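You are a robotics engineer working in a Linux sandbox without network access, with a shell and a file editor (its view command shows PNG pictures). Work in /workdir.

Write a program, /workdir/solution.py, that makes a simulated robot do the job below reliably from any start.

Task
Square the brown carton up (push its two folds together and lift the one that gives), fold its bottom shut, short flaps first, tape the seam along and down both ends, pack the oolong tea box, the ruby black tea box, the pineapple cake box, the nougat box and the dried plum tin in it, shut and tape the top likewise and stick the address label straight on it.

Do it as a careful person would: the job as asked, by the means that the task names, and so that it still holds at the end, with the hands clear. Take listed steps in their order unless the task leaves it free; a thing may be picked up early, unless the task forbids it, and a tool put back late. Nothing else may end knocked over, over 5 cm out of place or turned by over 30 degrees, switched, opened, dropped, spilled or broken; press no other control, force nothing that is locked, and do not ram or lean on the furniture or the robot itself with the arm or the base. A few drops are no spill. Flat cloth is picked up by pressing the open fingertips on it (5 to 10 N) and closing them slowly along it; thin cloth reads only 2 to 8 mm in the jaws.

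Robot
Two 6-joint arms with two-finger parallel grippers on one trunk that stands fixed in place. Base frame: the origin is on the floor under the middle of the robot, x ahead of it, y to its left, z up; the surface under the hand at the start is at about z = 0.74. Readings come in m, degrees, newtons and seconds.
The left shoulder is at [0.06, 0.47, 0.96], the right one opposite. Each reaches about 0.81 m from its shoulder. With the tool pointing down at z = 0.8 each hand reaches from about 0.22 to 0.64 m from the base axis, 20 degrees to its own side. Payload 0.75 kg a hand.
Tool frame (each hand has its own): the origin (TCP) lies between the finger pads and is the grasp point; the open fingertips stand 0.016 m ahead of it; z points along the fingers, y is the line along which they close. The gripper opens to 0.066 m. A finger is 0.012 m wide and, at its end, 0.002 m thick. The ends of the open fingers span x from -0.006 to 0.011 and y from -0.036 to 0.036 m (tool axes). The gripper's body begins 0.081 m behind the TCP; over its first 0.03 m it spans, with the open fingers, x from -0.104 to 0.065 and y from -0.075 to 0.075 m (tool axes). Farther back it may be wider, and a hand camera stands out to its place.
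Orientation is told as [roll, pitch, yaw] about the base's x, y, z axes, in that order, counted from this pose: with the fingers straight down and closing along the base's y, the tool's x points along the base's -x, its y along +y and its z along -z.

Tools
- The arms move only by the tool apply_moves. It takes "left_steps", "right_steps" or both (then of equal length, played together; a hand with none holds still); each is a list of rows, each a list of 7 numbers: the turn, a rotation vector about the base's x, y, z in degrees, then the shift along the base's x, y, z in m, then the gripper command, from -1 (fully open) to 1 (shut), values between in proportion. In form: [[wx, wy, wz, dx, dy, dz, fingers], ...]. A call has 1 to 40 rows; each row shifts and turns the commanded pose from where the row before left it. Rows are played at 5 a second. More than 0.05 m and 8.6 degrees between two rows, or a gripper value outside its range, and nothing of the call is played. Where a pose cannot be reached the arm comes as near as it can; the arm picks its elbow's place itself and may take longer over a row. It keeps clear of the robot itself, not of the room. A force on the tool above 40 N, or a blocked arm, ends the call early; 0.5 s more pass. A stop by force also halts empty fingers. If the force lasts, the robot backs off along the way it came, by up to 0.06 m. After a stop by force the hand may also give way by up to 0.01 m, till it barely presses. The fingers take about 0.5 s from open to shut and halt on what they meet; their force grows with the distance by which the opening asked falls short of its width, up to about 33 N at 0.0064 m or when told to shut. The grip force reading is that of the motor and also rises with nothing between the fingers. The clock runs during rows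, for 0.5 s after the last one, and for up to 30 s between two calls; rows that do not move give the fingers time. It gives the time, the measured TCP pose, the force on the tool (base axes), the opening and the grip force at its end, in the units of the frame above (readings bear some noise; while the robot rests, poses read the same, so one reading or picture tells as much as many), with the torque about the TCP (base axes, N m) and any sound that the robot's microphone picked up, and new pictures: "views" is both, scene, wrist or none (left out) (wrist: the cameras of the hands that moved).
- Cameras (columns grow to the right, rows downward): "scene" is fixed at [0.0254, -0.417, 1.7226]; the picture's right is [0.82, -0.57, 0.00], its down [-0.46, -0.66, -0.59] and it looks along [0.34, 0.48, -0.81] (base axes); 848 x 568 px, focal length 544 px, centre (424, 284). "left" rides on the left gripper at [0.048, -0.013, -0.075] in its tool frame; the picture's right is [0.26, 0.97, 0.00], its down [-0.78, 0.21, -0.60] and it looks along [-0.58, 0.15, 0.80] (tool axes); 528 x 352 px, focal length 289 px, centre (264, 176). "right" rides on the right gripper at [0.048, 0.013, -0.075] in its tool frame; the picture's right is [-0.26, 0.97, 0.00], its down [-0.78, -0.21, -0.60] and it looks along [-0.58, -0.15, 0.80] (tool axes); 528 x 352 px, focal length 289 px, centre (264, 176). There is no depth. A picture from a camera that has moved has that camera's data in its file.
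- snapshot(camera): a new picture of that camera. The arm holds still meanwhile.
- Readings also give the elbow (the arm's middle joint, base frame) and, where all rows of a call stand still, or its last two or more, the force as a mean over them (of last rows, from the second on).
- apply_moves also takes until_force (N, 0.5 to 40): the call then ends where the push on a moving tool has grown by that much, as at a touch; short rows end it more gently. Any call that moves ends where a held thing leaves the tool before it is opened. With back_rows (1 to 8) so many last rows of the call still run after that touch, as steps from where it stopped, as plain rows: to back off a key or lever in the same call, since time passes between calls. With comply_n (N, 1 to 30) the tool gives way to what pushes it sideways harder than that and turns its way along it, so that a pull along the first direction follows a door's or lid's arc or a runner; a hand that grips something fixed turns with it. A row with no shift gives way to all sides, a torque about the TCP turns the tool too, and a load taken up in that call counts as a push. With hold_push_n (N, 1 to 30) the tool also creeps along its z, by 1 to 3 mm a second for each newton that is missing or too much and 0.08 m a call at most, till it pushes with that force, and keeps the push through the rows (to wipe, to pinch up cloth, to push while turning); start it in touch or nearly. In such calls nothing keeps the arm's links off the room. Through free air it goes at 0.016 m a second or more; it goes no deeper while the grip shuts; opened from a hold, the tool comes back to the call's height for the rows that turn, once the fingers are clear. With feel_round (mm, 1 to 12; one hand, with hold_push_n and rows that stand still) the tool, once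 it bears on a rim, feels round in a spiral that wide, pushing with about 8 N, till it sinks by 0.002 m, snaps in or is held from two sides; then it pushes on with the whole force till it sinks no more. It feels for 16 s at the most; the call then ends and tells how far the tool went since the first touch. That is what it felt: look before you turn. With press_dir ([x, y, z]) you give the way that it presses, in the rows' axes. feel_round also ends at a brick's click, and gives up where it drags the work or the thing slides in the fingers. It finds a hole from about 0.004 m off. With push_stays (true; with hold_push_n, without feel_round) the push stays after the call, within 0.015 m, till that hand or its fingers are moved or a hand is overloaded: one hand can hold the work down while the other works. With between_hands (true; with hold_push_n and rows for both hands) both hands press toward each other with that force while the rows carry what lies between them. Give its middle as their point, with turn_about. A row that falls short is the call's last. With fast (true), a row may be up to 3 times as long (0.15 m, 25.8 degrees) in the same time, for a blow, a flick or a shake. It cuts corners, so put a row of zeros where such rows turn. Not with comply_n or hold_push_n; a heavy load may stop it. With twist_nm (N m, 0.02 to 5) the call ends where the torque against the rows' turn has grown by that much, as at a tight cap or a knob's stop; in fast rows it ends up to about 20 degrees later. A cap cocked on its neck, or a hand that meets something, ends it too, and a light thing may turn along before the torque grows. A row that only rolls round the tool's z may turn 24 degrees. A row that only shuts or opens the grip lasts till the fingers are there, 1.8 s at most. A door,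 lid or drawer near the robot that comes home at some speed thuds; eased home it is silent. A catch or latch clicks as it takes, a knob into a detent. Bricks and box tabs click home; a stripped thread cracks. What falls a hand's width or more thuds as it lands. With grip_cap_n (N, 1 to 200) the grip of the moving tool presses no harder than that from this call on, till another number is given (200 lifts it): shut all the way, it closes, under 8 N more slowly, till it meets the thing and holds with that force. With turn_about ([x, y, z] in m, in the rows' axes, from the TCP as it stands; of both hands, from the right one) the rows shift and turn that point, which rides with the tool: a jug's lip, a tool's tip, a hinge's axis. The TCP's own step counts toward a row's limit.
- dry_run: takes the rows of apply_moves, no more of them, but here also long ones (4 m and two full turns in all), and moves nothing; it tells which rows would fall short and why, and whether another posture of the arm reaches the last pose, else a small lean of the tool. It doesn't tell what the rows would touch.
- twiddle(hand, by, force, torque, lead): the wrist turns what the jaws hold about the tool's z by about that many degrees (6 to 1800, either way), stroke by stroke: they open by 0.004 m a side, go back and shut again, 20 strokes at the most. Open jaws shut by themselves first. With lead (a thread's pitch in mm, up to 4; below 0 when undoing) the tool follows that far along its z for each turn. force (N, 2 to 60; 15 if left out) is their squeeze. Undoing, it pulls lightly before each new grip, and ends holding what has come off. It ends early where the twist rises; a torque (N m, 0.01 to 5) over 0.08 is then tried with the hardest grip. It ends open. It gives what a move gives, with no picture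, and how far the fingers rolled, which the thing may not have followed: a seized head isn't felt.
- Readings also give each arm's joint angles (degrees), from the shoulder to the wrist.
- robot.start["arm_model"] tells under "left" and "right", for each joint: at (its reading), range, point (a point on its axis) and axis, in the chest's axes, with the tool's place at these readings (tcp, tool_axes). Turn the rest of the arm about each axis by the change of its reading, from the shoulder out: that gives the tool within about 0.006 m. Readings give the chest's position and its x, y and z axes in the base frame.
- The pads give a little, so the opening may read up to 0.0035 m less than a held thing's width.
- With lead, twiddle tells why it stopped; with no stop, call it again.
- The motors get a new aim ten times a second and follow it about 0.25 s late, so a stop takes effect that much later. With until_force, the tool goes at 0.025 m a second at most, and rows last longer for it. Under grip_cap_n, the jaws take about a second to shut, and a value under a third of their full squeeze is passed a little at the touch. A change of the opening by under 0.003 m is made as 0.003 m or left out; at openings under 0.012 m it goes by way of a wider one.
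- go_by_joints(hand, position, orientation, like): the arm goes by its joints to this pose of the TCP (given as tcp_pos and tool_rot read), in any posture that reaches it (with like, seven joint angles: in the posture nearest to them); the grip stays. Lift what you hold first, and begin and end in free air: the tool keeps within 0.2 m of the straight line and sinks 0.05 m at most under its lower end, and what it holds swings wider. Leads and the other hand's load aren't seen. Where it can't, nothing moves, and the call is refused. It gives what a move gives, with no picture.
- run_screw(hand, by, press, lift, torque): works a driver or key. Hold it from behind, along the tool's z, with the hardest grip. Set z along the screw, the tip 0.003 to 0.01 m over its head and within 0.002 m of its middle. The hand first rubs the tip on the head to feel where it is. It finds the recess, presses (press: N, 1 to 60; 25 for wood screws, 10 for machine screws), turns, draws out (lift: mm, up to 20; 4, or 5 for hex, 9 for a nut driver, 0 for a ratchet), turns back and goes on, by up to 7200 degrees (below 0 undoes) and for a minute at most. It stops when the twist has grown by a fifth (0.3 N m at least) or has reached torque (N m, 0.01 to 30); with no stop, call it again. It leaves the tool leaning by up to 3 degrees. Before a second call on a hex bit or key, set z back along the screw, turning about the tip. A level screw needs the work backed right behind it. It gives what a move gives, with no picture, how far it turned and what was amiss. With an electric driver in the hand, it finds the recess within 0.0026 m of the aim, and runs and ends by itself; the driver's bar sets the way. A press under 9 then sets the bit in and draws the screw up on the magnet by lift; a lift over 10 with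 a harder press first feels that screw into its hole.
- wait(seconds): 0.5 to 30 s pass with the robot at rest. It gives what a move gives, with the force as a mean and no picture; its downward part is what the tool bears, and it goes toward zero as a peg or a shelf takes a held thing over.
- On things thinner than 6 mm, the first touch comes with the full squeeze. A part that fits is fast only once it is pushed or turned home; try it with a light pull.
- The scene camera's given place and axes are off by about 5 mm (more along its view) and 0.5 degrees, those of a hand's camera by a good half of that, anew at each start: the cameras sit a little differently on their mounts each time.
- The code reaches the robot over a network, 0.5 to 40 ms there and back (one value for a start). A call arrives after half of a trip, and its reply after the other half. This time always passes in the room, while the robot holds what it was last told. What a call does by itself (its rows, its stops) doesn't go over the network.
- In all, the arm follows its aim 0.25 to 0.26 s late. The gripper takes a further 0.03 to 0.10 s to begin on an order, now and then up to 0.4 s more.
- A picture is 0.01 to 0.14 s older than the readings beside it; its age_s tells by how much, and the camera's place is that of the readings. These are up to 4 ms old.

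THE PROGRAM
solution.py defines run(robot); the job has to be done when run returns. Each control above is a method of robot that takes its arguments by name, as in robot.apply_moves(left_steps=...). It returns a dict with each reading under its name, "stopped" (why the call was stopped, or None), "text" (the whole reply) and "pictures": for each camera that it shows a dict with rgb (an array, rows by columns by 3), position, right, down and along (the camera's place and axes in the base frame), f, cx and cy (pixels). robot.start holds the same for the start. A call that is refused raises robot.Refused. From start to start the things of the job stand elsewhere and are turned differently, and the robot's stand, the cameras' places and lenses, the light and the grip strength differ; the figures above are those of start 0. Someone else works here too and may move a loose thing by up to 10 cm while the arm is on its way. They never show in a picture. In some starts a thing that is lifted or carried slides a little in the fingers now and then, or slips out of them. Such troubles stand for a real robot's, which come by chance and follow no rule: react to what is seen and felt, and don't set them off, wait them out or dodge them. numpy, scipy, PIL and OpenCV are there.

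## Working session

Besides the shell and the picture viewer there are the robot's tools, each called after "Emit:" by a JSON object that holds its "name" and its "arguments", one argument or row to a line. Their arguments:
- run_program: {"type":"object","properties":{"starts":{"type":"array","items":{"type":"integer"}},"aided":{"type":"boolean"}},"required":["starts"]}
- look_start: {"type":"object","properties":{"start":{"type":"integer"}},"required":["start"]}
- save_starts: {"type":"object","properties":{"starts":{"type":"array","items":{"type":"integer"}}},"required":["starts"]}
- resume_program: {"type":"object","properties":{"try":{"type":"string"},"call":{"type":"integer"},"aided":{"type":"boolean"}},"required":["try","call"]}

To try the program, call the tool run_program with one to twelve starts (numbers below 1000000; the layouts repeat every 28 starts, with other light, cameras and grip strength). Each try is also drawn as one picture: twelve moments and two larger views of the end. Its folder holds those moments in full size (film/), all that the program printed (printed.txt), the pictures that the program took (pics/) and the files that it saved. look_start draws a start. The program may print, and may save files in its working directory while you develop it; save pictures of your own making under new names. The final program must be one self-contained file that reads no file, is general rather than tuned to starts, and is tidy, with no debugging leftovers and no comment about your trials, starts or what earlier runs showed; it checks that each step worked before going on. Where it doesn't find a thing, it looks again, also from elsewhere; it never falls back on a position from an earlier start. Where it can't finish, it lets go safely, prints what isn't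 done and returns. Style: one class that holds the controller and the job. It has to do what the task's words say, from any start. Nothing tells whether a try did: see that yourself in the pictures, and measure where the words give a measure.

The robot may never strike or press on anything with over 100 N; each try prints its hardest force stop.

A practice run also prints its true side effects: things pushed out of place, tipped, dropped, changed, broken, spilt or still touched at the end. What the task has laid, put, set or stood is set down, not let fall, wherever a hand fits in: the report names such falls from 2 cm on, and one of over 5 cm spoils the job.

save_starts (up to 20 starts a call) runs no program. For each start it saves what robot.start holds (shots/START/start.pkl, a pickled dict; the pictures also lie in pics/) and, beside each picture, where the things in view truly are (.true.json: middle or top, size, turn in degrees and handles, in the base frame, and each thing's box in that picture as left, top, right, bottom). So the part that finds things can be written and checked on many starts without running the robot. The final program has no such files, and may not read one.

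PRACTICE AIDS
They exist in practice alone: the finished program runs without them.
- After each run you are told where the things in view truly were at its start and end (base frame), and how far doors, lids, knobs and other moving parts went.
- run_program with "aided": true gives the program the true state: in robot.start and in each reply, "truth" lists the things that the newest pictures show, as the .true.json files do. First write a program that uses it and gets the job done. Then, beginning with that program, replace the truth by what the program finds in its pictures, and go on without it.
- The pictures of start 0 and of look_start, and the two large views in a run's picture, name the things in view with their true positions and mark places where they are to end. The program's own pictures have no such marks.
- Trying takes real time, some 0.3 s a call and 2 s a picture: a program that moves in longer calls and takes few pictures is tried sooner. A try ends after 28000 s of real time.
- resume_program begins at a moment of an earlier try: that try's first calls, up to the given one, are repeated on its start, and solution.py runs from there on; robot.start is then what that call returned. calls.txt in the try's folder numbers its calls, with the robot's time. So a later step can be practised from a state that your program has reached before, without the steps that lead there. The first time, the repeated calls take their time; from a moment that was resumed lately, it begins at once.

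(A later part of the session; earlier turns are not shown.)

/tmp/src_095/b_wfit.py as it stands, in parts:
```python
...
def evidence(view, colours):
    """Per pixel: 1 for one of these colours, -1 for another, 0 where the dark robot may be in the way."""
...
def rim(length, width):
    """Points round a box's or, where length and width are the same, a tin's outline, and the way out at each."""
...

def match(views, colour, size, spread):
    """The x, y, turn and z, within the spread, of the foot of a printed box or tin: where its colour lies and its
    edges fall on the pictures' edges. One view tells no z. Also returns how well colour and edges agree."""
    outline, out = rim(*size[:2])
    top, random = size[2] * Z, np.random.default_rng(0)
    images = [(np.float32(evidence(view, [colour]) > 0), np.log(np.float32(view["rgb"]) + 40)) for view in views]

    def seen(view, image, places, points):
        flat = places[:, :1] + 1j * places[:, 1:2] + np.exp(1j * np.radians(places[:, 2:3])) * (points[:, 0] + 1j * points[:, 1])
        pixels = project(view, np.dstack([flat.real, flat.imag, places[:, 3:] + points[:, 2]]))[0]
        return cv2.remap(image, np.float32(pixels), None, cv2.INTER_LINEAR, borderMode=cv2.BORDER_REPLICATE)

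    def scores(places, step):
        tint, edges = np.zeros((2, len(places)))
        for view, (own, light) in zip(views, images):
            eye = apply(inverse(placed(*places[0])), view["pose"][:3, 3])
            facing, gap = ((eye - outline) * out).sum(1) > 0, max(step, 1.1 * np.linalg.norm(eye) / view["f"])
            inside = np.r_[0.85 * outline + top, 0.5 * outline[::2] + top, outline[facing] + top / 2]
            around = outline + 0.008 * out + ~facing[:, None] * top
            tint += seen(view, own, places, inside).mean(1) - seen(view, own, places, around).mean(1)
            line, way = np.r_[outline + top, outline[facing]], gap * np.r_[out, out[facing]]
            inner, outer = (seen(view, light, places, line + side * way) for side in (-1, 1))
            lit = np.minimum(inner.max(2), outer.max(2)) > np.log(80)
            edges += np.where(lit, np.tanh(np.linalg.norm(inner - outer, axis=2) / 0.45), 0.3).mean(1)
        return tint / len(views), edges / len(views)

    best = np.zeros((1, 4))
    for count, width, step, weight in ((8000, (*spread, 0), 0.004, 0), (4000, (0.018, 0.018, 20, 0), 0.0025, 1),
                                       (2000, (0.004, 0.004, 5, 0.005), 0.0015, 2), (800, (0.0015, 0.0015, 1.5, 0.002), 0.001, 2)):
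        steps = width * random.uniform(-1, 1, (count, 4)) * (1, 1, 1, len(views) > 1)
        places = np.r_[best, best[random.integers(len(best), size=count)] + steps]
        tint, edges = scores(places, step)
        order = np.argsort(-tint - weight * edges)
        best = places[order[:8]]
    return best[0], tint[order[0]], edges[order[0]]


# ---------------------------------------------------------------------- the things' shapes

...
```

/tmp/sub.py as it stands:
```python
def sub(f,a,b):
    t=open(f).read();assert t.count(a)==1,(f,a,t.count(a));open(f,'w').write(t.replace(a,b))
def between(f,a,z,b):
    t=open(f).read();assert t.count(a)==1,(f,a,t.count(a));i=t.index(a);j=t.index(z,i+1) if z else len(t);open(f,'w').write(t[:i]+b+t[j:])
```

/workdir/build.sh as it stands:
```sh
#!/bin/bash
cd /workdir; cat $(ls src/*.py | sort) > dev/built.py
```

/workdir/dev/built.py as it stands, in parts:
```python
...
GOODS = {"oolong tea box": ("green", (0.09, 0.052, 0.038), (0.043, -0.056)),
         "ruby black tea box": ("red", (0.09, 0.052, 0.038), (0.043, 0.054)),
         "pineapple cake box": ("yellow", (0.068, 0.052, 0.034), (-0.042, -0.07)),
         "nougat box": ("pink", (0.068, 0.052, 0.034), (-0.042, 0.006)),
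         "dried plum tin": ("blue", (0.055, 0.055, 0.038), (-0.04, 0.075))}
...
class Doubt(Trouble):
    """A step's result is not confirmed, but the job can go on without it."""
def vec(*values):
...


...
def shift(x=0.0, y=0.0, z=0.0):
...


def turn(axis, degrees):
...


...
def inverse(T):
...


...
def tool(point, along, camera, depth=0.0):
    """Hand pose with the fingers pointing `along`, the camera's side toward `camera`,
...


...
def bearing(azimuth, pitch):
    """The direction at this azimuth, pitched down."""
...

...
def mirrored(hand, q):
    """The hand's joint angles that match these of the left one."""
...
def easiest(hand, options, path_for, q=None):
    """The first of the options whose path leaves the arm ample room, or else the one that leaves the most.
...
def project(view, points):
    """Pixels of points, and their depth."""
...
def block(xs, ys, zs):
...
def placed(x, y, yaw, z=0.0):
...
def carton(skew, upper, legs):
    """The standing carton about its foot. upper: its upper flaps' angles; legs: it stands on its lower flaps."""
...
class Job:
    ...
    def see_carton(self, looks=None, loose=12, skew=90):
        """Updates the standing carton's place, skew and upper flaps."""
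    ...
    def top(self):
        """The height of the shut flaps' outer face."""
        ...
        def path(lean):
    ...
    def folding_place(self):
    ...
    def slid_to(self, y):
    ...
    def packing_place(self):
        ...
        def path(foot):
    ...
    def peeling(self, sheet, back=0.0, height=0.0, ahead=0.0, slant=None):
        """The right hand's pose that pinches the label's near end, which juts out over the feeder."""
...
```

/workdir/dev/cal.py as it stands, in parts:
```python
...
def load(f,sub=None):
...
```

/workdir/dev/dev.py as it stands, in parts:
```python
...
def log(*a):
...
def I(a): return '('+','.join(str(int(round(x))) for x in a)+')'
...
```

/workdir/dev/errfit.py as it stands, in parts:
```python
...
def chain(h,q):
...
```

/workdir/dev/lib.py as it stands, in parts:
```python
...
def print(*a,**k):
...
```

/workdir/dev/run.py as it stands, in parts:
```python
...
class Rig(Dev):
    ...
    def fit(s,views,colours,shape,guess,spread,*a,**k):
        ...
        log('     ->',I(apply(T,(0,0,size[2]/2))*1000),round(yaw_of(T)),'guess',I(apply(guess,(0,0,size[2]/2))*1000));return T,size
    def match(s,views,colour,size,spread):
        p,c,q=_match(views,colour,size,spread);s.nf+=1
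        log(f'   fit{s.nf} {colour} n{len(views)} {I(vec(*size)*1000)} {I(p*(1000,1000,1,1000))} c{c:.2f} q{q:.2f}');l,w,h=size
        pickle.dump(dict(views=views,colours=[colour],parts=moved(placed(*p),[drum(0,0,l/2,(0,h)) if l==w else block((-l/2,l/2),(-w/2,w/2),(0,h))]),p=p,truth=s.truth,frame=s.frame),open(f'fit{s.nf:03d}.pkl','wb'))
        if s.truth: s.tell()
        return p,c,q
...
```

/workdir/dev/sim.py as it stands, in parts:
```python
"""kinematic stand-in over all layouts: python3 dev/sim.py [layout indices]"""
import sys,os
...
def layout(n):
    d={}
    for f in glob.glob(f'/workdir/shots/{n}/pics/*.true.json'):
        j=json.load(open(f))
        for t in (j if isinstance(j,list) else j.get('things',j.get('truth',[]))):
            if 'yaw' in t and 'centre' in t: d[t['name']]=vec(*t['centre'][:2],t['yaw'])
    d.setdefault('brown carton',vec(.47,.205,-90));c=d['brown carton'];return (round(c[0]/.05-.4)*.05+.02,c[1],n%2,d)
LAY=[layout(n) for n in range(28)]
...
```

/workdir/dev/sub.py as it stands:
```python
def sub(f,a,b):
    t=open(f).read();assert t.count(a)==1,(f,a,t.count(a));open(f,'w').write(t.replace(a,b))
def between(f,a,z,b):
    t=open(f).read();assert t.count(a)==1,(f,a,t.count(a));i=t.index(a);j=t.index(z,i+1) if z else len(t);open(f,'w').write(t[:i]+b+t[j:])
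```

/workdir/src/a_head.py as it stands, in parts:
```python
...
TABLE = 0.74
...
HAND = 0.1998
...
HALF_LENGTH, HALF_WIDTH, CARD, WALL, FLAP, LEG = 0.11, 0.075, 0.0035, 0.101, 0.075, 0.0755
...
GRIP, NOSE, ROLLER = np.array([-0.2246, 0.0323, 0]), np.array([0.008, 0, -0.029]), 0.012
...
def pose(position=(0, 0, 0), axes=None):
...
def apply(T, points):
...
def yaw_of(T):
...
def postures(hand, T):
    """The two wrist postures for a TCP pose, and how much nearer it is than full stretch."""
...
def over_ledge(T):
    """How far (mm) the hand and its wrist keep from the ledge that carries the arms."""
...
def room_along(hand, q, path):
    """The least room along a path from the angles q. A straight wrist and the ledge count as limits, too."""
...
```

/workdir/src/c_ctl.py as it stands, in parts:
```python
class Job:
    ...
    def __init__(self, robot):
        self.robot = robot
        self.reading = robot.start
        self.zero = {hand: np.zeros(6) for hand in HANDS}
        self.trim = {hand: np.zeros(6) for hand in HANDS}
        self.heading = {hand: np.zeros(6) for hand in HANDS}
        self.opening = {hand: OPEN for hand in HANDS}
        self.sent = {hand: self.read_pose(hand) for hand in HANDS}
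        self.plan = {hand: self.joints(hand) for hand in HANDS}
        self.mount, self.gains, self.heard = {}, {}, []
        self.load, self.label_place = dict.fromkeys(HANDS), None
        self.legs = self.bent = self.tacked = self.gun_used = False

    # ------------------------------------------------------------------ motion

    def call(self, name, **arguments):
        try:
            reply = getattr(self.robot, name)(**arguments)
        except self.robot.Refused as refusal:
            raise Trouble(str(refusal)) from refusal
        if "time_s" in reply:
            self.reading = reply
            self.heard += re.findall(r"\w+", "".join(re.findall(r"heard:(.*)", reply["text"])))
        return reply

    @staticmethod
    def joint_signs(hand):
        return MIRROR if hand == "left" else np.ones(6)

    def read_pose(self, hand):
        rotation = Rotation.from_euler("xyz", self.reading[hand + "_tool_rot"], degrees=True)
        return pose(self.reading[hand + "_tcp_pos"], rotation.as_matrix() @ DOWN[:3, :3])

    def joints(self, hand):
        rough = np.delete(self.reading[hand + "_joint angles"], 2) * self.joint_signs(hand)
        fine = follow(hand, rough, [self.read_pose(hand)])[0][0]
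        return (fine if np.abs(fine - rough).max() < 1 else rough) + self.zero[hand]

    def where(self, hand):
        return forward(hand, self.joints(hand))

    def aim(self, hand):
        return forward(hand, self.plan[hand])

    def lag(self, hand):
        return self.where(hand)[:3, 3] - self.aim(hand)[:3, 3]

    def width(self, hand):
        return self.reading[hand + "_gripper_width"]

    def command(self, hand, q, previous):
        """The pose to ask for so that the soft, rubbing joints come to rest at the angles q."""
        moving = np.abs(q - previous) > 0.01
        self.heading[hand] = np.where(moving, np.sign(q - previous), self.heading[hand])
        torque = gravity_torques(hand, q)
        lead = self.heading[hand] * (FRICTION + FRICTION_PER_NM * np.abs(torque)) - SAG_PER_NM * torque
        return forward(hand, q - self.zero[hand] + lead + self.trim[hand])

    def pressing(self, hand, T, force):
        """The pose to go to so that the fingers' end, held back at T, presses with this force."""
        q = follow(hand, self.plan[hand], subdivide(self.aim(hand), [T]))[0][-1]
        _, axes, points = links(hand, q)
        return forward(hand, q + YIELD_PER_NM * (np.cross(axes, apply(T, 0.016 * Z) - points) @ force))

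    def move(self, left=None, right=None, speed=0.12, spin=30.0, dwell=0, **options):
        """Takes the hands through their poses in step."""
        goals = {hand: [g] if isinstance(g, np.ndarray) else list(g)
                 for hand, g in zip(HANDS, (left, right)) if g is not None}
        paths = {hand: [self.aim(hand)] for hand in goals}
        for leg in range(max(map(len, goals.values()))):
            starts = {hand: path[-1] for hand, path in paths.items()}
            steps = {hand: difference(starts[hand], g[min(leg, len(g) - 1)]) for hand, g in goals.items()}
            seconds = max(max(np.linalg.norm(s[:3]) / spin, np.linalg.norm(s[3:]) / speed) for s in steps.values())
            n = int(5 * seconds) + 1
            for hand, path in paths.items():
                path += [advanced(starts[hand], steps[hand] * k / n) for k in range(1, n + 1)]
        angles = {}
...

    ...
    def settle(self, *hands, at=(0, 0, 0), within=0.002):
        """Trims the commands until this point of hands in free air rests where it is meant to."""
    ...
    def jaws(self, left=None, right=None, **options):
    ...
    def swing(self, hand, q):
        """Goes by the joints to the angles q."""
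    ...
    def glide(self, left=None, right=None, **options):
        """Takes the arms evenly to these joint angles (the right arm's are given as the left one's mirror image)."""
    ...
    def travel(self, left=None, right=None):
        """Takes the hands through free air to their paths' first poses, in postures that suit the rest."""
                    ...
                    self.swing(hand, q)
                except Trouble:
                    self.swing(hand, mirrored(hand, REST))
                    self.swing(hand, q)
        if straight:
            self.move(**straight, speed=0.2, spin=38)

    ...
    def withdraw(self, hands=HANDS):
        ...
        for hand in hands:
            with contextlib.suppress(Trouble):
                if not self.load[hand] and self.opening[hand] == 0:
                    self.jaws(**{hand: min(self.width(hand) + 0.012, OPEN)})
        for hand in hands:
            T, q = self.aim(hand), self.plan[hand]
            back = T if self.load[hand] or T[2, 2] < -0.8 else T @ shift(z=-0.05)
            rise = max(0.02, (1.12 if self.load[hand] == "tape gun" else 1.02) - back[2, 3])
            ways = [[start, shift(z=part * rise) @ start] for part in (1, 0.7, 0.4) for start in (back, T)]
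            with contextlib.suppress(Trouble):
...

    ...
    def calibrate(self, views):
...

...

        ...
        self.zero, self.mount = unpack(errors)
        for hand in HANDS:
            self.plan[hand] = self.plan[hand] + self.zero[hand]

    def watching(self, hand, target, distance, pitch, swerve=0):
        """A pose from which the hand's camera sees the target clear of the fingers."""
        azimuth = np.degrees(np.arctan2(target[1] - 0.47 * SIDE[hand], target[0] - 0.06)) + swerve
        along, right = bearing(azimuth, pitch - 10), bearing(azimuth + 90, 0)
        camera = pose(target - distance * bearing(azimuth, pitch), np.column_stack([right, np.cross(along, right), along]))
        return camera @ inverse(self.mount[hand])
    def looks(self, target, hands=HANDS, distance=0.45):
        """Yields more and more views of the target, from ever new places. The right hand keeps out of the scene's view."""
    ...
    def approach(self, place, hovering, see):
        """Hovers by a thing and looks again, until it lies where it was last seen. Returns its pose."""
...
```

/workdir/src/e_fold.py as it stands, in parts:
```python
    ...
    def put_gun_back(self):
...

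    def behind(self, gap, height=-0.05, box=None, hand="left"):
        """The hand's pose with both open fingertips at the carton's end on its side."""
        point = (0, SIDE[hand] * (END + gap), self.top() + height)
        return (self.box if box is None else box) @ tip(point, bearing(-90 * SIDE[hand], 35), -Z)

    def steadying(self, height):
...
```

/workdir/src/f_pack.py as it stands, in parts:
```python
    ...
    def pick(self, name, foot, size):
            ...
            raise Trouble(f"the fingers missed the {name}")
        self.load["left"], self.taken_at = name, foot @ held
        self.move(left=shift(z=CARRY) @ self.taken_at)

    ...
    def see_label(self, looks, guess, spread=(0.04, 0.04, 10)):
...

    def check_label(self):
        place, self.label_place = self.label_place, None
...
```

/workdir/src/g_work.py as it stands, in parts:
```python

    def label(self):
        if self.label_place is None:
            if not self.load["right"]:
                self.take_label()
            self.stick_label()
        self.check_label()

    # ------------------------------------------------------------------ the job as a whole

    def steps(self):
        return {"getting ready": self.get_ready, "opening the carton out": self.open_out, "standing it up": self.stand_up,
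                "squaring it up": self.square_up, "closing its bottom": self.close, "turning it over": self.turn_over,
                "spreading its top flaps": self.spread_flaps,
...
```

```bash
cd /workdir && python3 - <<'E'
import sys;sys.path.insert(0,'dev')
from sub import *
between('src/a_head.py','def over_ledge(T):','def room_along','''def over_ledge(T):
    """How far (mm) the hand and its wrist keep from the ledge that carries the arms."""
    corners = apply(T, [(x, y, -0.1) for x in (-0.022, 0.022) for y in (-0.075, 0.075)])[:, ::2]
    wrist = np.linalg.norm(np.maximum(apply(T, -HAND * Z)[::2] - (0.14, 0.8), 0))
    return 1000 * min((corners - (0.19, 0.823)).max(1).min(), wrist - 0.072)


''')
E
./build.sh; cat > /tmp/t2.py <<'E'
import sys;sys.path.insert(0,'/workdir/dev')
import sim
from sim import *
class J(Job):
    def __init__(s): s.legs=False
for n,(cx,cy,v,d) in enumerate(LAY):
    j=J();j.edge=cx-.21;j.lane=cy-HALF_WIDTH;j.box=j.slid_to(0) if 0 else placed(j.packing_place()[0,3],j.folding_place()[1,3],2)
    if 'address label' not in d or 'red tape gun' not in d: print(n,'no');continue
    sheet=placed(*(d['address label']+(0,0,90)),.815);g=d['red tape gun'];home=placed(*apply(placed(*g),(-.083,-.018,0))[:2],g[2],TABLE+.029)@pose(-GRIP)
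    o=f'{n} {I(sheet[:2,3]*1000)} {yaw_of(sheet):.0f} box{I(j.box[:2,3]*1000)} '
    for sl in (-24,-16,-8,0,8,16,24,32):
        j.slant=sl
        take=[j.peeling(sheet,*st) for st in ((0.035, 0.08), (0.035, 0), (0, 0), (0, 0.13))]
        handle = apply(home, np.linspace((-0.29, 0.03, 0), (0, 0, 0), 30))
        c=min(np.linalg.norm((handle - apply(T, -0.08 * Z))[:, :2], axis=1).min() for T in take)
        place=j.box@placed(-.016,0,92,j.top())
        lay=[j.peeling(place,*st) for st in ((0, 0.12, 0.012), (0, 0.07, 0.012),(0, 0.005),(0.04, 0.012), (0.07, 0.1))]
        r=[room_along('right',q,take+lay) for q in postures('right',take[0])[0]]
        o+=f"|{sl}: {'%d,%d'%tuple(np.clip(r,-9,99)) if c>.05 else '-'} "
    print(o)
E
python3 /tmp/t2.py
```

```text
0 (419,-387) -1 box(370,40) |-24: -9,10 |-16: -9,16 |-8: -9,20 |0: 4,20 |8: 19,19 |16: - |24: - |32: - 
1 no
2 no
3 no
4 no
5 no
6 no
7 no
8 no
9 no
10 no
11 no
12 (534,-393) 7 box(400,40) |-24: -9,28 |-16: -9,23 |-8: -9,19 |0: 0,18 |8: 17,22 |16: - |24: - |32: - 
13 (434,-383) -9 box(370,40) |-24: -9,18 |-16: - |-8: - |0: - |8: - |16: - |24: - |32: - 
14 (404,-387) -4 box(370,40) |-24: -9,6 |-16: -9,14 |-8: -9,20 |0: 4,20 |8: 19,17 |16: - |24: - |32: - 
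15 no
16 (361,-330) -13 box(370,60) |-24: -9,-9 |-16: -9,-9 |-8: -9,0 |0: - |8: - |16: - |24: - |32: - 
17 no
18 no
19 no
20 (437,-378) 5 box(370,40) |-24: -9,13 |-16: -9,19 |-8: -9,20 |0: - |8: - |16: - |24: - |32: - 
21 (484,-391) 6 box(400,40) |-24: -9,23 |-16: -9,23 |-8: -9,19 |0: 0,18 |8: 17,22 |16: - |24: - |32: - 
22 (453,-374) -6 box(370,40) |-24: -9,24 |-16: -9,23 |-8: -9,20 |0: - |8: - |16: - |24: - |32: - 
23 (392,-346) 15 box(370,60) |-24: -9,-9 |-16: -9,-9 |-8: -9,-9 |0: -5,-5 |8: 2,2 |16: 7,7 |24: 2,2 |32: - 
24 no
25 no
26 (454,-320) 0 box(370,60) |-24: -9,20 |-16: -9,21 |-8: -9,18 |0: 7,19 |8: - |16: - |24: - |32: - 
27 (480,-325) -9 box(370,60) |-24: -9,25 |-16: - |-8: - |0: - |8: - |16: - |24: - |32: - 
```

```bash
cd /workdir && cat > /tmp/t3.py <<'E'
import glob,pickle,re,sys,json
sys.path.insert(0,'/workdir/dev')
import run
L={}
for f in sorted(glob.glob('/workdir/runs/*/st_ready.pkl')+glob.glob('/workdir/runs/*/st_surveyed.pkl')):
    n=int(re.search(r'start(\d+)',f).group(1))%28
    try: t=pickle.load(open(f,'rb'))['truth']
    except Exception as e: continue
    for k,x in t.items():
        if 'yaw' in x and 'centre' in x: L.setdefault(n,{}).setdefault(k,[*x['centre'][:2],x['yaw']])
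print(sorted(L))
json.dump(L,open('/workdir/dev/layouts.json','w'))
for n in sorted(L): print(n,{k.split()[-2]:v for k,v in L[n].items() if k in('address label','red tape gun','brown carton')})
E
python3 /tmp/t3.py
```

```text
[0, 1, 2, 3, 4, 5, 8, 9, 12, 13, 15, 16, 23, 24, 26, 27]
0 {'brown': [0.47, 0.155, -90.0], 'address': [0.419, -0.387, -91.0], 'tape': [0.492, -0.218, 3.0]}
1 {'brown': [0.423, 0.102, -90.0], 'address': [0.444, -0.442, -74.0], 'tape': [0.42, -0.26, 10.0]}
2 {'brown': [0.47, 0.155, -90.0], 'address': [0.437, -0.394, -74.0], 'tape': [0.466, -0.219, 4.0]}
3 {'brown': [0.473, 0.102, -89.0], 'address': [0.415, -0.431, -102.0], 'tape': [0.453, -0.263, 3.0]}
4 {'brown': [0.47, 0.005, -90.0], 'address': [0.474, -0.527, -101.0], 'tape': [0.473, -0.355, 6.0]}
5 {'brown': [0.47, 0.105, -90.0], 'address': [0.463, -0.428, -103.0], 'tape': [0.478, -0.266, 3.0]}
8 {'brown': [0.42, 0.155, -90.0], 'address': [0.356, -0.391, -87.0], 'tape': [0.436, -0.204, 6.0]}
9 {'brown': [0.52, 0.155, -90.0], 'address': [0.525, -0.394, -80.0], 'tape': [0.539, -0.214, 5.0]}
12 {'brown': [0.52, 0.155, -90.0], 'address': [0.534, -0.393, -83.0], 'tape': [0.51, -0.213, 7.0]}
13 {'brown': [0.42, 0.155, -90.0], 'address': [0.434, -0.383, -99.0], 'tape': [0.42, -0.21, 10.0]}
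15 {'brown': [0.42, 0.055, -90.0], 'address': [0.382, -0.48, -98.0], 'tape': [0.446, -0.308, 9.0]}
16 {'brown': [0.42, 0.205, -90.0], 'address': [0.361, -0.33, -103.0], 'tape': [0.423, -0.159, 2.0]}
23 {'brown': [0.42, 0.205, -90.0], 'address': [0.392, -0.346, -75.0], 'tape': [0.41, -0.152, 6.0]}
24 {'brown': [0.42, 0.155, -90.0], 'address': [0.355, -0.392, -76.0], 'tape': [0.412, -0.217, 2.0]}
26 {'brown': [0.47, 0.205, -90.0], 'address': [0.454, -0.32, -90.0], 'tape': [0.497, -0.153, 3.0]}
27 {'address': [0.48, -0.325, -99.0], 'tape': [0.494, -0.161, 9.0], 'brown': [0.47, 0.205, -90.0]}
```

```bash
cd /workdir && python3 - <<'E'
import sys;sys.path.insert(0,'dev')
from sub import *
sub('dev/sim.py',"    d.setdefault('brown carton'","    for k,x in json.load(open('/workdir/dev/layouts.json')).get(str(n),{}).items(): d.setdefault(k,vec(*x))\n    d.setdefault('brown carton'")
E
cat > /tmp/t2.py <<'E'
import sys;sys.path.insert(0,'/workdir/dev')
import sim
from sim import *
class J(Job):
    def __init__(s): s.legs=False
P=float(sys.argv[1])
def peeling(self, sheet, back=0.0, height=0.0, ahead=0.0, slant=None):
        pinch = sheet @ tool((ahead - 0.048, 0.018, height), bearing(-40, P), -bearing(50, 0))
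        return pinch @ turn(Y, self.slant if slant is None else slant) @ shift(z=-0.011 - back)
J.peeling=peeling
rg=np.random.default_rng(0)
for n,(cx,cy,v,d) in enumerate(LAY):
    j=J();j.edge=cx-.21;j.lane=cy-HALF_WIDTH;j.box=j.slid_to(0) if 0 else placed(j.packing_place()[0,3],j.folding_place()[1,3],2)
    fake='address label' not in d or 'red tape gun' not in d
    if fake: d=dict(d);d['address label']=vec(cx+rg.uniform(-.066,.025),cy-.54,-90+rg.uniform(-15,17));d.setdefault('red tape gun',vec(cx+rg.uniform(-.02,.03),cy-.365,6))
    sheet=placed(*(d['address label']+(0,0,90)),.815);g=d['red tape gun'];home=placed(*apply(placed(*g),(-.083,-.018,0))[:2],g[2],TABLE+.029)@pose(-GRIP)
    o=f'{n}{"*"*fake} {I(sheet[:2,3]*1000)} {yaw_of(sheet):.0f} '
    for sl in (-32,-24,-16,-8,0,8,16,24,32):
        j.slant=sl
        take=[j.peeling(sheet,*st) for st in ((0.035, 0.08), (0.035, 0), (0, 0), (0, 0.13))]
        handle = apply(home, np.linspace((-0.29, 0.032, 0), (0, 0.032, 0), 30))
        c=min(np.linalg.norm(handle[:,None] - apply(T, block((-.022,0,.022),(-.075,.075),(-.075,-.1))), axis=2).min() for T in take)-.014
        place=j.box@placed(-.016,0,92,j.top())
        lay=[j.peeling(place,*st) for st in ((0, 0.12, 0.012), (0, 0.07, 0.012),(0, 0.005),(0.04, 0.012), (0.07, 0.1))]
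        r=[room_along('right',q,take+lay) for q in postures('right',take[0])[0]]
        o+=f"|{sl}: {'%d,%d'%tuple(np.clip(r,-9,99))} g{c*1000:.0f} "
    print(o)
E
python3 /tmp/t2.py 18
```

```text
0 (419,-387) -1 |-32: -9,3 g89 |-24: -9,10 g77 |-16: -9,16 g65 |-8: -9,20 g53 |0: 4,20 g40 |8: 19,19 g28 |16: 7,7 g17 |24: 2,2 g1 |32: -1,-1 g-13 
1 (444,-442) 16 |-32: 4,1 g103 |-24: -9,4 g91 |-16: -9,9 g77 |-8: -9,14 g60 |0: 4,20 g43 |8: 19,19 g24 |16: 7,7 g9 |24: 2,2 g1 |32: -1,-1 g-4 
2 (437,-394) 16 |-32: -9,2 g117 |-24: -9,9 g104 |-16: -9,14 g92 |-8: -9,20 g80 |0: 4,20 g68 |8: 19,19 g52 |16: 7,7 g36 |24: 2,2 g20 |32: -1,-1 g2 
3 (415,-431) -12 |-32: -9,6 g39 |-24: -9,15 g27 |-16: -9,23 g15 |-8: -9,20 g1 |0: 4,20 g-4 |8: 19,16 g-4 |16: 7,7 g-5 |24: 2,2 g-5 |32: -1,-1 g-4 
4 (474,-527) -11 |-32: -9,15 g28 |-24: -9,20 g13 |-16: -9,24 g3 |-8: -9,22 g-1 |0: 1,22 g-5 |8: 18,19 g-5 |16: 7,7 g-6 |24: 2,2 g-6 |32: -1,-1 g-8 
5 (463,-428) -13 |-32: -9,25 g24 |-24: -9,27 g9 |-16: -9,23 g-0 |-8: -9,20 g-4 |0: 4,20 g-3 |8: 19,17 g-4 |16: 7,7 g-6 |24: 2,2 g-6 |32: -1,-1 g-4 
6* (462,-535) -6 |-32: -9,10 g43 |-24: -9,14 g27 |-16: -9,19 g15 |-8: -9,22 g6 |0: 1,22 g-1 |8: 18,19 g-3 |16: 7,7 g-6 |24: 2,2 g-10 |32: -1,-1 g-10 
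7* (406,-435) 11 |-32: -9,-9 g131 |-24: -9,2 g120 |-16: -9,3 g109 |-8: -9,6 g97 |0: 4,12 g85 |8: 19,19 g72 |16: 7,7 g60 |24: 2,2 g48 |32: -1,-1 g35 
8 (356,-391) 3 |-32: -9,-9 g113 |-24: -9,-9 g101 |-16: -9,-9 g89 |-8: -9,-9 g77 |0: -9,-9 g64 |8: -9,-9 g52 |16: -1,-1 g40 |24: 2,2 g24 |32: -1,-1 g8 
9 (525,-394) 10 |-32: -9,23 g99 |-24: -9,26 g87 |-16: -9,23 g75 |-8: -9,19 g61 |0: 0,18 g45 |8: 17,22 g29 |16: 28,27 g13 |24: 23,21 g-1 |32: 16,14 g-2 
10* (459,-435) 8 |-32: -9,8 g88 |-24: -9,12 g76 |-16: -9,17 g64 |-8: -9,20 g51 |0: 4,20 g35 |8: 19,19 g19 |16: 7,7 g5 |24: 2,2 g-2 |32: -1,-1 g-7 
11* (439,-435) 11 |-32: -9,0 g95 |-24: -9,7 g79 |-16: -9,12 g62 |-8: -9,18 g43 |0: 4,20 g27 |8: 19,19 g15 |16: 7,7 g5 |24: 2,2 g-1 |32: -1,-1 g-2 
12 (534,-393) 7 |-32: -9,26 g84 |-24: -9,28 g69 |-16: -9,23 g53 |-8: -9,19 g35 |0: 0,18 g18 |8: 17,22 g8 |16: 28,25 g3 |24: 23,18 g1 |32: 16,11 g-2 
13 (434,-383) -9 |-32: -9,10 g23 |-24: -9,18 g9 |-16: -9,23 g1 |-8: -9,20 g-2 |0: 4,20 g-4 |8: 19,14 g-5 |16: 7,7 g-5 |24: 2,2 g-7 |32: -1,-2 g-8 
14 (404,-387) -4 |-32: -9,0 g81 |-24: -9,6 g70 |-16: -9,14 g58 |-8: -9,20 g46 |0: 4,20 g34 |8: 19,17 g22 |16: 7,7 g10 |24: 2,2 g-2 |32: -1,-1 g-7 
15 (382,-480) -8 |-32: -9,-9 g58 |-24: -9,-6 g46 |-16: -9,0 g34 |-8: -9,10 g22 |0: 4,20 g9 |8: 19,19 g-2 |16: 7,7 g-8 |24: 2,2 g-6 |32: -1,-1 g-4 
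16 (361,-330) -13 |-32: -9,-9 g53 |-24: -9,-9 g40 |-16: -9,-9 g28 |-8: -9,0 g17 |0: 7,8 g5 |8: 19,3 g-5 |16: 7,-1 g-5 |24: 2,-6 g-7 |32: -1,-9 g-7 
17* (432,-435) -14 |-32: -9,12 g23 |-24: -9,22 g9 |-16: -9,23 g1 |-8: -9,20 g-2 |0: 4,20 g-5 |8: 19,16 g-4 |16: 7,7 g-6 |24: 2,2 g-6 |32: -1,-1 g-8 
18* (370,-485) 13 |-32: -9,-9 g115 |-24: -9,-9 g103 |-16: -9,-9 g91 |-8: -9,-9 g79 |0: -9,-9 g66 |8: -9,-9 g54 |16: -6,-6 g42 |24: 2,2 g26 |32: -1,-1 g10 
19* (431,-435) -1 |-32: -9,7 g62 |-24: -9,14 g50 |-16: -9,21 g37 |-8: -9,20 g22 |0: 4,20 g8 |8: 19,19 g-2 |16: 7,7 g-5 |24: 2,2 g-9 |32: -1,-1 g-10 
20 (437,-378) 5 |-32: -9,7 g60 |-24: -9,13 g45 |-16: -9,19 g30 |-8: -9,20 g15 |0: 4,20 g5 |8: 19,19 g-2 |16: 7,7 g-5 |24: 2,2 g-9 |32: -1,-1 g-11 
21 (484,-391) 6 |-32: -9,18 g85 |-24: -9,23 g73 |-16: -9,23 g61 |-8: -9,19 g47 |0: 0,18 g32 |8: 17,22 g16 |16: 28,22 g3 |24: 23,16 g-3 |32: 16,9 g-10 
22 (453,-374) -6 |-32: -9,15 g66 |-24: -9,24 g54 |-16: -9,23 g42 |-8: -9,20 g27 |0: 4,20 g12 |8: 19,16 g-1 |16: 7,7 g-5 |24: 2,2 g-7 |32: -1,-1 g-8 
23 (392,-346) 15 |-32: -9,-9 g125 |-24: -9,-9 g113 |-16: -9,-9 g100 |-8: -9,-9 g88 |0: -5,-5 g73 |8: 2,2 g57 |16: 7,7 g38 |24: 2,2 g18 |32: -1,-1 g2 
24 (355,-392) 14 |-32: -9,-9 g126 |-24: -9,-9 g115 |-16: -9,-9 g102 |-8: -9,-9 g90 |0: -9,-9 g78 |8: -9,-9 g66 |16: -9,-9 g51 |24: -9,-9 g35 |32: -1,-1 g18 
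25* (365,-485) 6 |-32: -9,-9 g105 |-24: -9,-9 g93 |-16: -9,-9 g81 |-8: -9,-9 g68 |0: -9,-9 g56 |8: -9,-9 g44 |16: 0,0 g33 |24: 2,2 g17 |32: -1,-1 g1 
26 (454,-320) 0 |-32: -9,13 g73 |-24: -9,20 g61 |-16: -9,21 g48 |-8: -9,18 g37 |0: 7,19 g24 |8: 19,16 g8 |16: 7,7 g-5 |24: 2,2 g-9 |32: -1,-3 g-12 
27 (480,-325) -9 |-32: -9,29 g23 |-24: -9,25 g12 |-16: -9,21 g-1 |-8: -9,18 g-2 |0: 7,17 g-5 |8: 19,10 g-7 |16: 7,3 g-8 |24: 2,-3 g-8 |32: -1,-9 g-6 
```

```bash
cd /workdir && python3 - <<'E'
import sys;sys.path.insert(0,'dev')
from sub import *
between('src/f_pack.py','    def peeling(self','    def check_label','''    @staticmethod
    def peeling(sheet, slant, stops):
        """The right hand's poses that pinch the label's near end, each so far back, up and ahead."""
        return [sheet @ tool((ahead - 0.048, 0.018, height), bearing(-40, 18), -bearing(50, 0)) @ turn(Y, slant) @ shift(z=-0.011 - back)
                for back, height, ahead in stops]

    def taking(self, sheet, slant):
        return self.peeling(sheet, slant, ((0.032, 0.08, 0), (0.032, 0, 0), (0, 0, 0), (0, 0.06, 0), (0, 0.13, 0)))

    def laying(self, sheet, slant):
        return self.peeling(sheet, slant, ((0, 0.12, 0.012), (0, 0.07, 0.012), (0, 0.04, 0.008), (0, 0.025, 0.003), (0, 0.012, 0),
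                                           (0, 0.005, 0), (0.015, 0.008, 0), (0.04, 0.012, 0), (0.06, 0.1, 0)))

    def label_places(self):
        return [self.box @ placed(x, 0, 92, self.top()) for x in (-0.024, -0.012, 0)]

    def take_label(self):
        """Pinches the label's end that juts out over the feeder, at a slant that suits the whole way to the carton."""
        def way(slant):
            return self.taking(sheet, slant) + self.laying(self.label_places()[-1], slant)

        def clear_of_gun(slant):
            handle = apply(self.gun_home, np.linspace((-0.29, 0.032, 0), (0, 0.032, 0), 30))
            rail = np.concatenate([apply(T, block((-0.022, 0, 0.022), (-0.075, 0.075), (-0.075, -0.1))) for T in way(slant)[1:3]])
            return np.linalg.norm(handle[:, None] - rail, axis=2).min() > 0.026

        sheet = self.see_label(self.looks(self.feeder[:3, 3], ["right"], 0.33), self.feeder, (0.08, 0.08, 25))
        self.opening["right"] = 0.03
        self.slant = easiest("right", [*filter(clear_of_gun, (0, -8, 8, -16, 16, -24, 24, -32, 32))] or [-32], way)
        self.travel(right=way(self.slant))
        sheet = self.approach(sheet, lambda T: dict(right=self.taking(T, self.slant)[1]), self.see_label)
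        path = self.taking(sheet, self.slant)
        self.move(right=path[2], speed=0.03)
        self.settle("right")
        self.jaws(right=0, grip_cap_n=200)
        self.load["right"], self.origin["right"] = "label", path[2]
        self.move(right=path[3], speed=0.03)
        self.move(right=path[4])

    def stick_label(self):
        """Lays the label on the carton from its drooping end on. The left hand holds that end while the right one slips off."""
        def pressing(x, height):
            return sheet @ tip((x, 0, height), bearing(180, 55), -Z)

        self.see_carton(self.looks(apply(self.box, self.top() * Z), ["left"]), 4)
        sheet = easiest("right", self.label_places(), lambda T: self.laying(T, self.slant), self.plan["right"])
        self.opening["left"], path = 0, self.laying(sheet, self.slant)
        self.travel(left=[pressing(0.1, 0.1), pressing(0.035, 0)])
        self.move(right=path[0])
        self.move(right=path[1], speed=0.05)
        self.settle("right")
        self.move(right=path[2:6], speed=0.03)
        self.move(left=[pressing(0.035, 0.04), pressing(0.035, -0.005)], speed=0.04, dwell=3)
        self.jaws(right=0.012)
        self.load["right"], self.label_place = None, sheet
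        self.move(right=path[6:8], speed=0.02)
        self.move(pressing(0.04, 0.04), path[8])

    def rub_label(self):
        """Strokes the label down with trailing fingers while the left hand holds the carton."""
        stroke = [self.label_place @ tip((x, 0, height), bearing(0, 50), -Z)
                  for x, height in ((0.047, 0.025), (0.047, -0.005), (-0.056, -0.005), (-0.056, 0.025))]
        self.opening.update(left=OPEN, right=0)
        self.travel([self.behind(-0.012, 0.05), self.behind(-0.02, 0)], [shift(z=0.08) @ stroke[-1], *stroke])
        self.move(left=self.behind(-0.02, -0.009), speed=0.04)
        for self.opening["right"] in (0, 0.028, 0.056):
            self.move(right=stroke, speed=0.06)
        self.move(self.behind(0, 0.07), shift(z=0.08) @ stroke[-1])

''')
between('src/f_pack.py','    def check_label',None,'''    def label(self):
        if self.label_place is None:
            if not self.load["right"]:
                self.take_label()
            self.stick_label()
        self.rub_label()
        views = next(self.looks(self.label_place[:3, 3]))
        self.see_carton(itertools.chain([views], self.looks(self.label_place[:3, 3])), 4)
        found = inverse(self.box) @ self.see_label(itertools.chain([views], self.looks(self.label_place[:3, 3])), self.label_place)
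        if abs(yaw_of(found) - 90) > 8 or abs(found[0, 3]) > HALF_WIDTH - 0.034:
            raise Doubt("the label sits askew")
''')
between('src/g_work.py','\n    def label(self):','\n    # ------','')
sub('src/g_work.py','''        with contextlib.suppress(Trouble):
            if self.load["right"] == "tape gun":
                self.put_gun_back()
        with contextlib.suppress(Trouble):
            if self.load["left"]:
                self.move(left=[shift(z=CARRY) @ self.taken_at, self.taken_at], speed=0.08)
                self.load["left"] = None
''','''        for hand in HANDS:
            with contextlib.suppress(Trouble):
                if self.load[hand] == "tape gun":
                    self.put_gun_back()
                elif self.load[hand]:
                    self.move(**{hand: [shift(z=CARRY) @ self.origin[hand], self.origin[hand]]}, speed=0.08)
                    self.load[hand] = None
''')
sub('src/f_pack.py','''self.taken_at = name, foot @ held
        self.move(left=shift(z=CARRY) @ self.taken_at)''','''self.origin["left"] = name, foot @ held
        self.move(left=shift(z=CARRY) @ foot @ held)''')
sub('src/c_ctl.py','self.load, self.label_place = dict.fromkeys(HANDS), None','self.load, self.origin, self.label_place = dict.fromkeys(HANDS), {}, None')
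sub('src/e_fold.py','''    def behind(self, gap, height=-0.05, box=None, hand="left"):
        """The hand's pose with both open fingertips at the carton's end on its side."""
        point = (0, SIDE[hand] * (END + gap), self.top() + height)
        return (self.box if box is None else box) @ tip(point, bearing(-90 * SIDE[hand], 35), -Z)
''','''    def behind(self, gap, height=-0.05, box=None):
        """The left hand's pose with both open fingertips at the carton's left end."""
        return (self.box if box is None else box) @ tip((0, END + gap, self.top() + height), bearing(-90, 35), -Z)
''')
sub('src/c_ctl.py','''                except Trouble:
                    self.swing(hand, mirrored(hand, REST))
                    self.swing(hand, q)
''','''                except Trouble:
                    self.swing(hand, mirrored(hand, REST))
                    self.swing(hand, np.r_[mirrored(hand, REST)[:3], q[3:]])
                    self.glide(**{hand: mirrored(hand, q)})
''')
E
head -12 src/g_work.py; grep -c "swing right (5,-25,115,0,90,5)\|swing left (-5,-25,115,0,90,-5)" runs/096_start*/out.txt;  grep -h -B1 -A1 "swing right (5,-25,115,0,90,5)\|swing left (-5,-25,115,0,90,-5)" runs/096_start{1,2,4,8}/out.txt | cut -c1-100; python3 dev/vf.py 2>&1 | tail -3; grep -n "pink" runs/096_start8/out.txt | head -30
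```

```text
    # ------------------------------------------------------------------ the job as a whole

    def steps(self):
        return {"getting ready": self.get_ready, "opening the carton out": self.open_out, "standing it up": self.stand_up,
                "squaring it up": self.square_up, "closing its bottom": self.close, "turning it over": self.turn_over,
                "spreading its top flaps": self.spread_flaps,
                **{f"packing the {name}": functools.partial(self.pack, name) for name in GOODS},
                "closing its top": self.close, "labelling it": self.label}

    def attempt(self, step, hands=HANDS):
        """Does the step. After a trouble it withdraws these hands and begins the step again."""
runs/096_start1/out.txt:0
runs/096_start13/out.txt:0
runs/096_start15/out.txt:4
runs/096_start16/out.txt:4
runs/096_start2/out.txt:0
runs/096_start24/out.txt:0
runs/096_start27/out.txt:4
runs/096_start3/out.txt:1
runs/096_start4/out.txt:0
runs/096_start5/out.txt:1
runs/096_start8/out.txt:0
runs/096_start9/out.txt:4
    d=sorted(glob.glob(f'/workdir/runs/{sys.argv[1]}*'),key=len)[0];ims=[];ev='e' in sys.argv
                                        ~~~~~~~~^^^
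IndexError: list index out of range
359:   fit69 pink n2 (68,52,34) (-21,-57,-8,2) c0.23 q0.37
360:   fit70 pink n4 (68,52,34) (-17,-58,-9,-5) c0.29 q0.39
361:   fit71 pink n4 (68,34,52) (-28,-52,-27,-5) c0.20 q0.31
362:   fit72 pink n4 (52,34,68) (-28,-53,-51,-5) c0.23 q0.30
363:   fit73 pink n6 (68,52,34) (-18,-57,-9,-2) c0.31 q0.40
364:   fit74 pink n6 (68,34,52) (-25,-49,-12,-4) c0.28 q0.28
365:   fit75 pink n6 (52,34,68) (-69,-27,-27,-1) c0.13 q0.35
366:   fit76 pink n2 (68,52,34) (36,45,91,3) c0.01 q0.75
367:   fit77 pink n4 (68,52,34) (36,45,91,2) c0.02 q0.72
368:   fit78 pink n4 (68,34,52) (29,44,89,-3) c0.03 q0.62
369:   fit79 pink n4 (52,34,68) (24,34,59,-5) c0.02 q0.53
370:   fit80 pink n6 (68,52,34) (36,45,90,3) c0.02 q0.65
371:   fit81 pink n6 (68,34,52) (27,44,84,-5) c0.02 q0.60
372:   fit82 pink n6 (52,34,68) (21,27,87,4) c0.01 q0.52
381:   fit85 pink n2 (68,52,34) (-21,-57,-9,2) c0.27 q0.39
382:   fit86 pink n4 (68,52,34) (-19,-56,-7,-2) c0.30 q0.41
383:   fit87 pink n4 (68,34,52) (-32,-52,52,-1) c0.21 q0.32
384:   fit88 pink n4 (52,34,68) (-45,-52,81,4) c0.24 q0.30
385:   fit89 pink n6 (68,52,34) (-19,-57,-8,-1) c0.31 q0.42
386:   fit90 pink n6 (68,34,52) (-18,-50,-5,1) c0.26 q0.30
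387:   fit91 pink n6 (52,34,68) (-48,-32,-3,3) c0.23 q0.32
388:   fit92 pink n2 (68,52,34) (36,46,-88,3) c0.01 q0.74
389:   fit93 pink n4 (68,52,34) (37,45,91,2) c0.03 q0.72
390:   fit94 pink n4 (68,34,52) (30,46,89,-3) c0.02 q0.62
391:   fit95 pink n4 (52,34,68) (28,27,89,3) c-0.00 q0.57
392:   fit96 pink n6 (68,52,34) (37,46,90,2) c0.02 q0.65
393:   fit97 pink n6 (68,34,52) (30,46,89,-3) c0.01 q0.61
394:   fit98 pink n6 (52,34,68) (22,27,68,6) c0.01 q0.51
403:   fit101 pink n2 (68,52,34) (-21,-57,-9,2) c0.25 q0.39
404:   fit102 pink n4 (68,52,34) (-18,-58,-9,-3) c0.30 q0.39
```

```bash
cd /workdir && cat dev/vf.py; for s in 1 2 3 5 8 9 15 16 24 27; do echo $s $(grep -m3 "pink" runs/096_start$s/out.txt | sed -E 's/.*n([0-9]).* c(.*) q(.*)/n\1 c\2 q\3;/'); done; grep -m3 "pink" runs/096_start9/out.txt; python3 dev/vf.py 096_start8 70 e
```

```text
"""vf.py run fitnumbers... [e] : overlays of saved fits"""
import sys,glob;sys.path.insert(0,'/workdir/dev')
from draw import *
d=sorted(glob.glob(f'/workdir/runs/{sys.argv[1]}*'),key=len)[0];ims=[];ev='e' in sys.argv
for n in [a for a in sys.argv[2:] if a.isdigit()]:
    f=pickle.load(open(f'{d}/fit{int(n):03d}.pkl','rb'));overlay(f['views'],f['parts'],f['colours'] if ev else None,add=ims,w=int(os.environ.get('W',330)),pad=int(os.environ.get('PAD',25)))
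sheet(ims,int(os.environ.get('C',4)))
1 n2 c0.41 q0.44; n4 c0.43 q0.48; n4 c0.38 q0.35;
2 n2 c0.80 q0.70; n2 c0.62 q0.72; n1 c0.47 q0.61;
3 n2 c0.46 q0.67; n2 c0.69 q0.60; n1 c0.51 q0.67;
5 n2 c0.25 q0.47; n4 c0.35 q0.49; n4 c0.23 q0.28;
8 n2 c0.23 q0.37; n4 c0.29 q0.39; n4 c0.20 q0.31;
9 n2 c0.37 q0.42; n4 c0.38 q0.43; n4 c0.30 q0.40;
15 n2 c0.44 q0.70; n2 c0.51 q0.60; n1 c0.51 q0.61;
16 n2 c0.78 q0.77; n2 c0.70 q0.76; n1 c0.53 q0.54;
24 n2 c0.73 q0.64; n2 c0.81 q0.55; n2 c0.60 q0.61;
27 n2 c0.67 q0.79; n2 c0.61 q0.78; n1 c0.57 q0.60;
   fit62 pink n2 (68,52,34) (-4,-52,14,-6) c0.37 q0.42
   fit63 pink n4 (68,52,34) (-7,-53,15,-5) c0.38 q0.43
   fit64 pink n4 (68,34,52) (-29,-48,14,6) c0.30 q0.40
```

View /workdir/v/m.png

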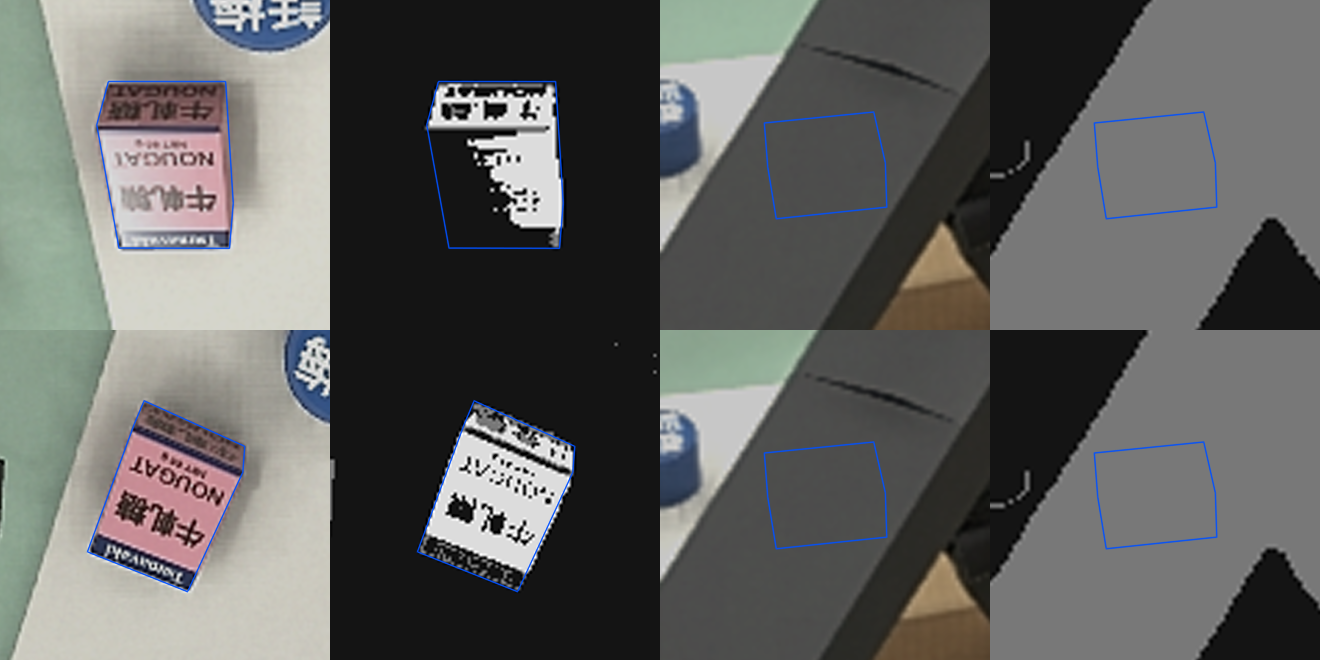

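```bash
cd /workdir && python3 - <<'E'
import sys;sys.path.insert(0,'dev')
from sub import *
between('src/b_wfit.py','def match(','# -----','''def match(views, colour, size, spread):
    """The x, y, turn and z, within the spread, of the foot of a printed box or tin: where its colour lies and its
    edges fall on the pictures' edges. One view tells no z. Also returns how well colour and edges agree."""
    outline, out = rim(*size[:2])
    top, random = size[2] * Z, np.random.default_rng(0)
    images = [(np.float32(found > 0), np.float32(found != 0), np.log(np.float32(view["rgb"]) + 40))
              for view in views for found in [evidence(view, [colour])]]

    def seen(view, image, places, points, border=cv2.BORDER_REPLICATE):
        flat = places[:, :1] + 1j * places[:, 1:2] + np.exp(1j * np.radians(places[:, 2:3])) * (points[:, 0] + 1j * points[:, 1])
        pixels = project(view, np.dstack([flat.real, flat.imag, places[:, 3:] + points[:, 2]]))[0]
        return cv2.remap(image, np.float32(pixels), None, cv2.INTER_LINEAR, borderMode=border)

    def scores(view, own, clear, light, places, step):
        eye = apply(inverse(placed(*places[0])), view["pose"][:3, 3])
        facing, gap = ((eye - outline) * out).sum(1) > 0, max(step, 1.1 * np.linalg.norm(eye) / view["f"])
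        inside = np.r_[0.85 * outline + top, 0.5 * outline[::2] + top, outline[facing] + top / 2]
        around = outline + 0.008 * out + ~facing[:, None] * top
        line, way = np.r_[outline + top, outline[facing]], gap * np.r_[out, out[facing]]
        inner, outer = (seen(view, light, places, line + side * way) for side in (-1, 1))
        lit = np.minimum(inner.max(2), outer.max(2)) > np.log(80)
        return (seen(view, own, places, inside).mean(1) - seen(view, own, places, around).mean(1),
                np.where(lit, np.tanh(np.linalg.norm(inner - outer, axis=2) / 0.45), 0.3).mean(1),
                np.clip(2 * seen(view, clear, places, inside[::3], cv2.BORDER_CONSTANT).mean(1) - 0.4, 0.02, 1))

    best, witnesses = np.zeros((1, 4)), 0
    for count, width, step, weight in ((8000, (*spread, 0), 0.004, 0), (4000, (0.018, 0.018, 20, 0), 0.0025, 1),
                                       (2000, (0.004, 0.004, 5, 0.005), 0.0015, 2), (800, (0.0015, 0.0015, 1.5, 0.002), 0.001, 2)):
        steps = width * random.uniform(-1, 1, (count, 4)) * (1, 1, 1, witnesses > 1.4)
        places = np.r_[best, best[random.integers(len(best), size=count)] + steps]
        tint, edges, sight = np.swapaxes([scores(view, *image, places, step) for view, image in zip(views, images)], 0, 1)
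        tint, edges = np.average(tint, 0, sight), np.average(edges, 0, sight)
        order = np.argsort(-tint - weight * edges)
        best, witnesses = places[order[:8]], sight[:, order[0]].sum()
    return best[0], tint[order[0]], edges[order[0]]


''')
E
./build.sh; cat > /tmp/t4.py <<'E'
import sys,glob,re,pickle;sys.path.insert(0,'/workdir/dev')
from dev import *
import run
COL={v[0]:k for k,v in GOODS.items()}
for d in sys.argv[1:]:
    for l in open(f'/workdir/runs/096_start{d}/out.txt'):
        m=re.match(r'\s+fit(\d+) (green|red|yellow|pink|blue) n(\d) \((\d+),(\d+),(\d+)\) (\S+) c(\S+) q(\S+)',l)
        if not m: continue
        size=tuple(int(m.group(i))/1000 for i in(4,5,6));name=COL[m.group(2)]
        if size!=GOODS[name][1] or int(m.group(1))>(84 if d in '8 9'.split() else 999): continue
        f=pickle.load(open(f'/workdir/runs/096_start{d}/fit{int(m.group(1)):03d}.pkl','rb'));fr=f['frame'];n=len(f['views'])
        wide=abs(yaw_of(fr))<1e-6
        sp=(.015,.015,6) if n==1 else (.22,.22,90) if wide else (.11,.11,90)
        p,c,q=match(f['views'],m.group(2),size,sp);t=f['truth'][name];tc=vec(*t['centre'])
        e=lambda p:I((apply(fr@placed(*p),(0,0,size[2]/2))-tc)*1000)
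        print(d,m.group(1),m.group(2)[:3],'n%d'%n,'W' if wide else ' ','old',e(f['p']),m.group(8),m.group(9),'new',e(p),'%.2f %.2f'%(c,q))
E
(python3 /tmp/t4.py 8 9 1 > /tmp/a.txt &  python3 /tmp/t4.py 5 3 24 > /tmp/b.txt; wait); cat /tmp/a.txt /tmp/b.txt | paste - - | column -t -s$'\t'
```

```text
bash: column: command not found
```

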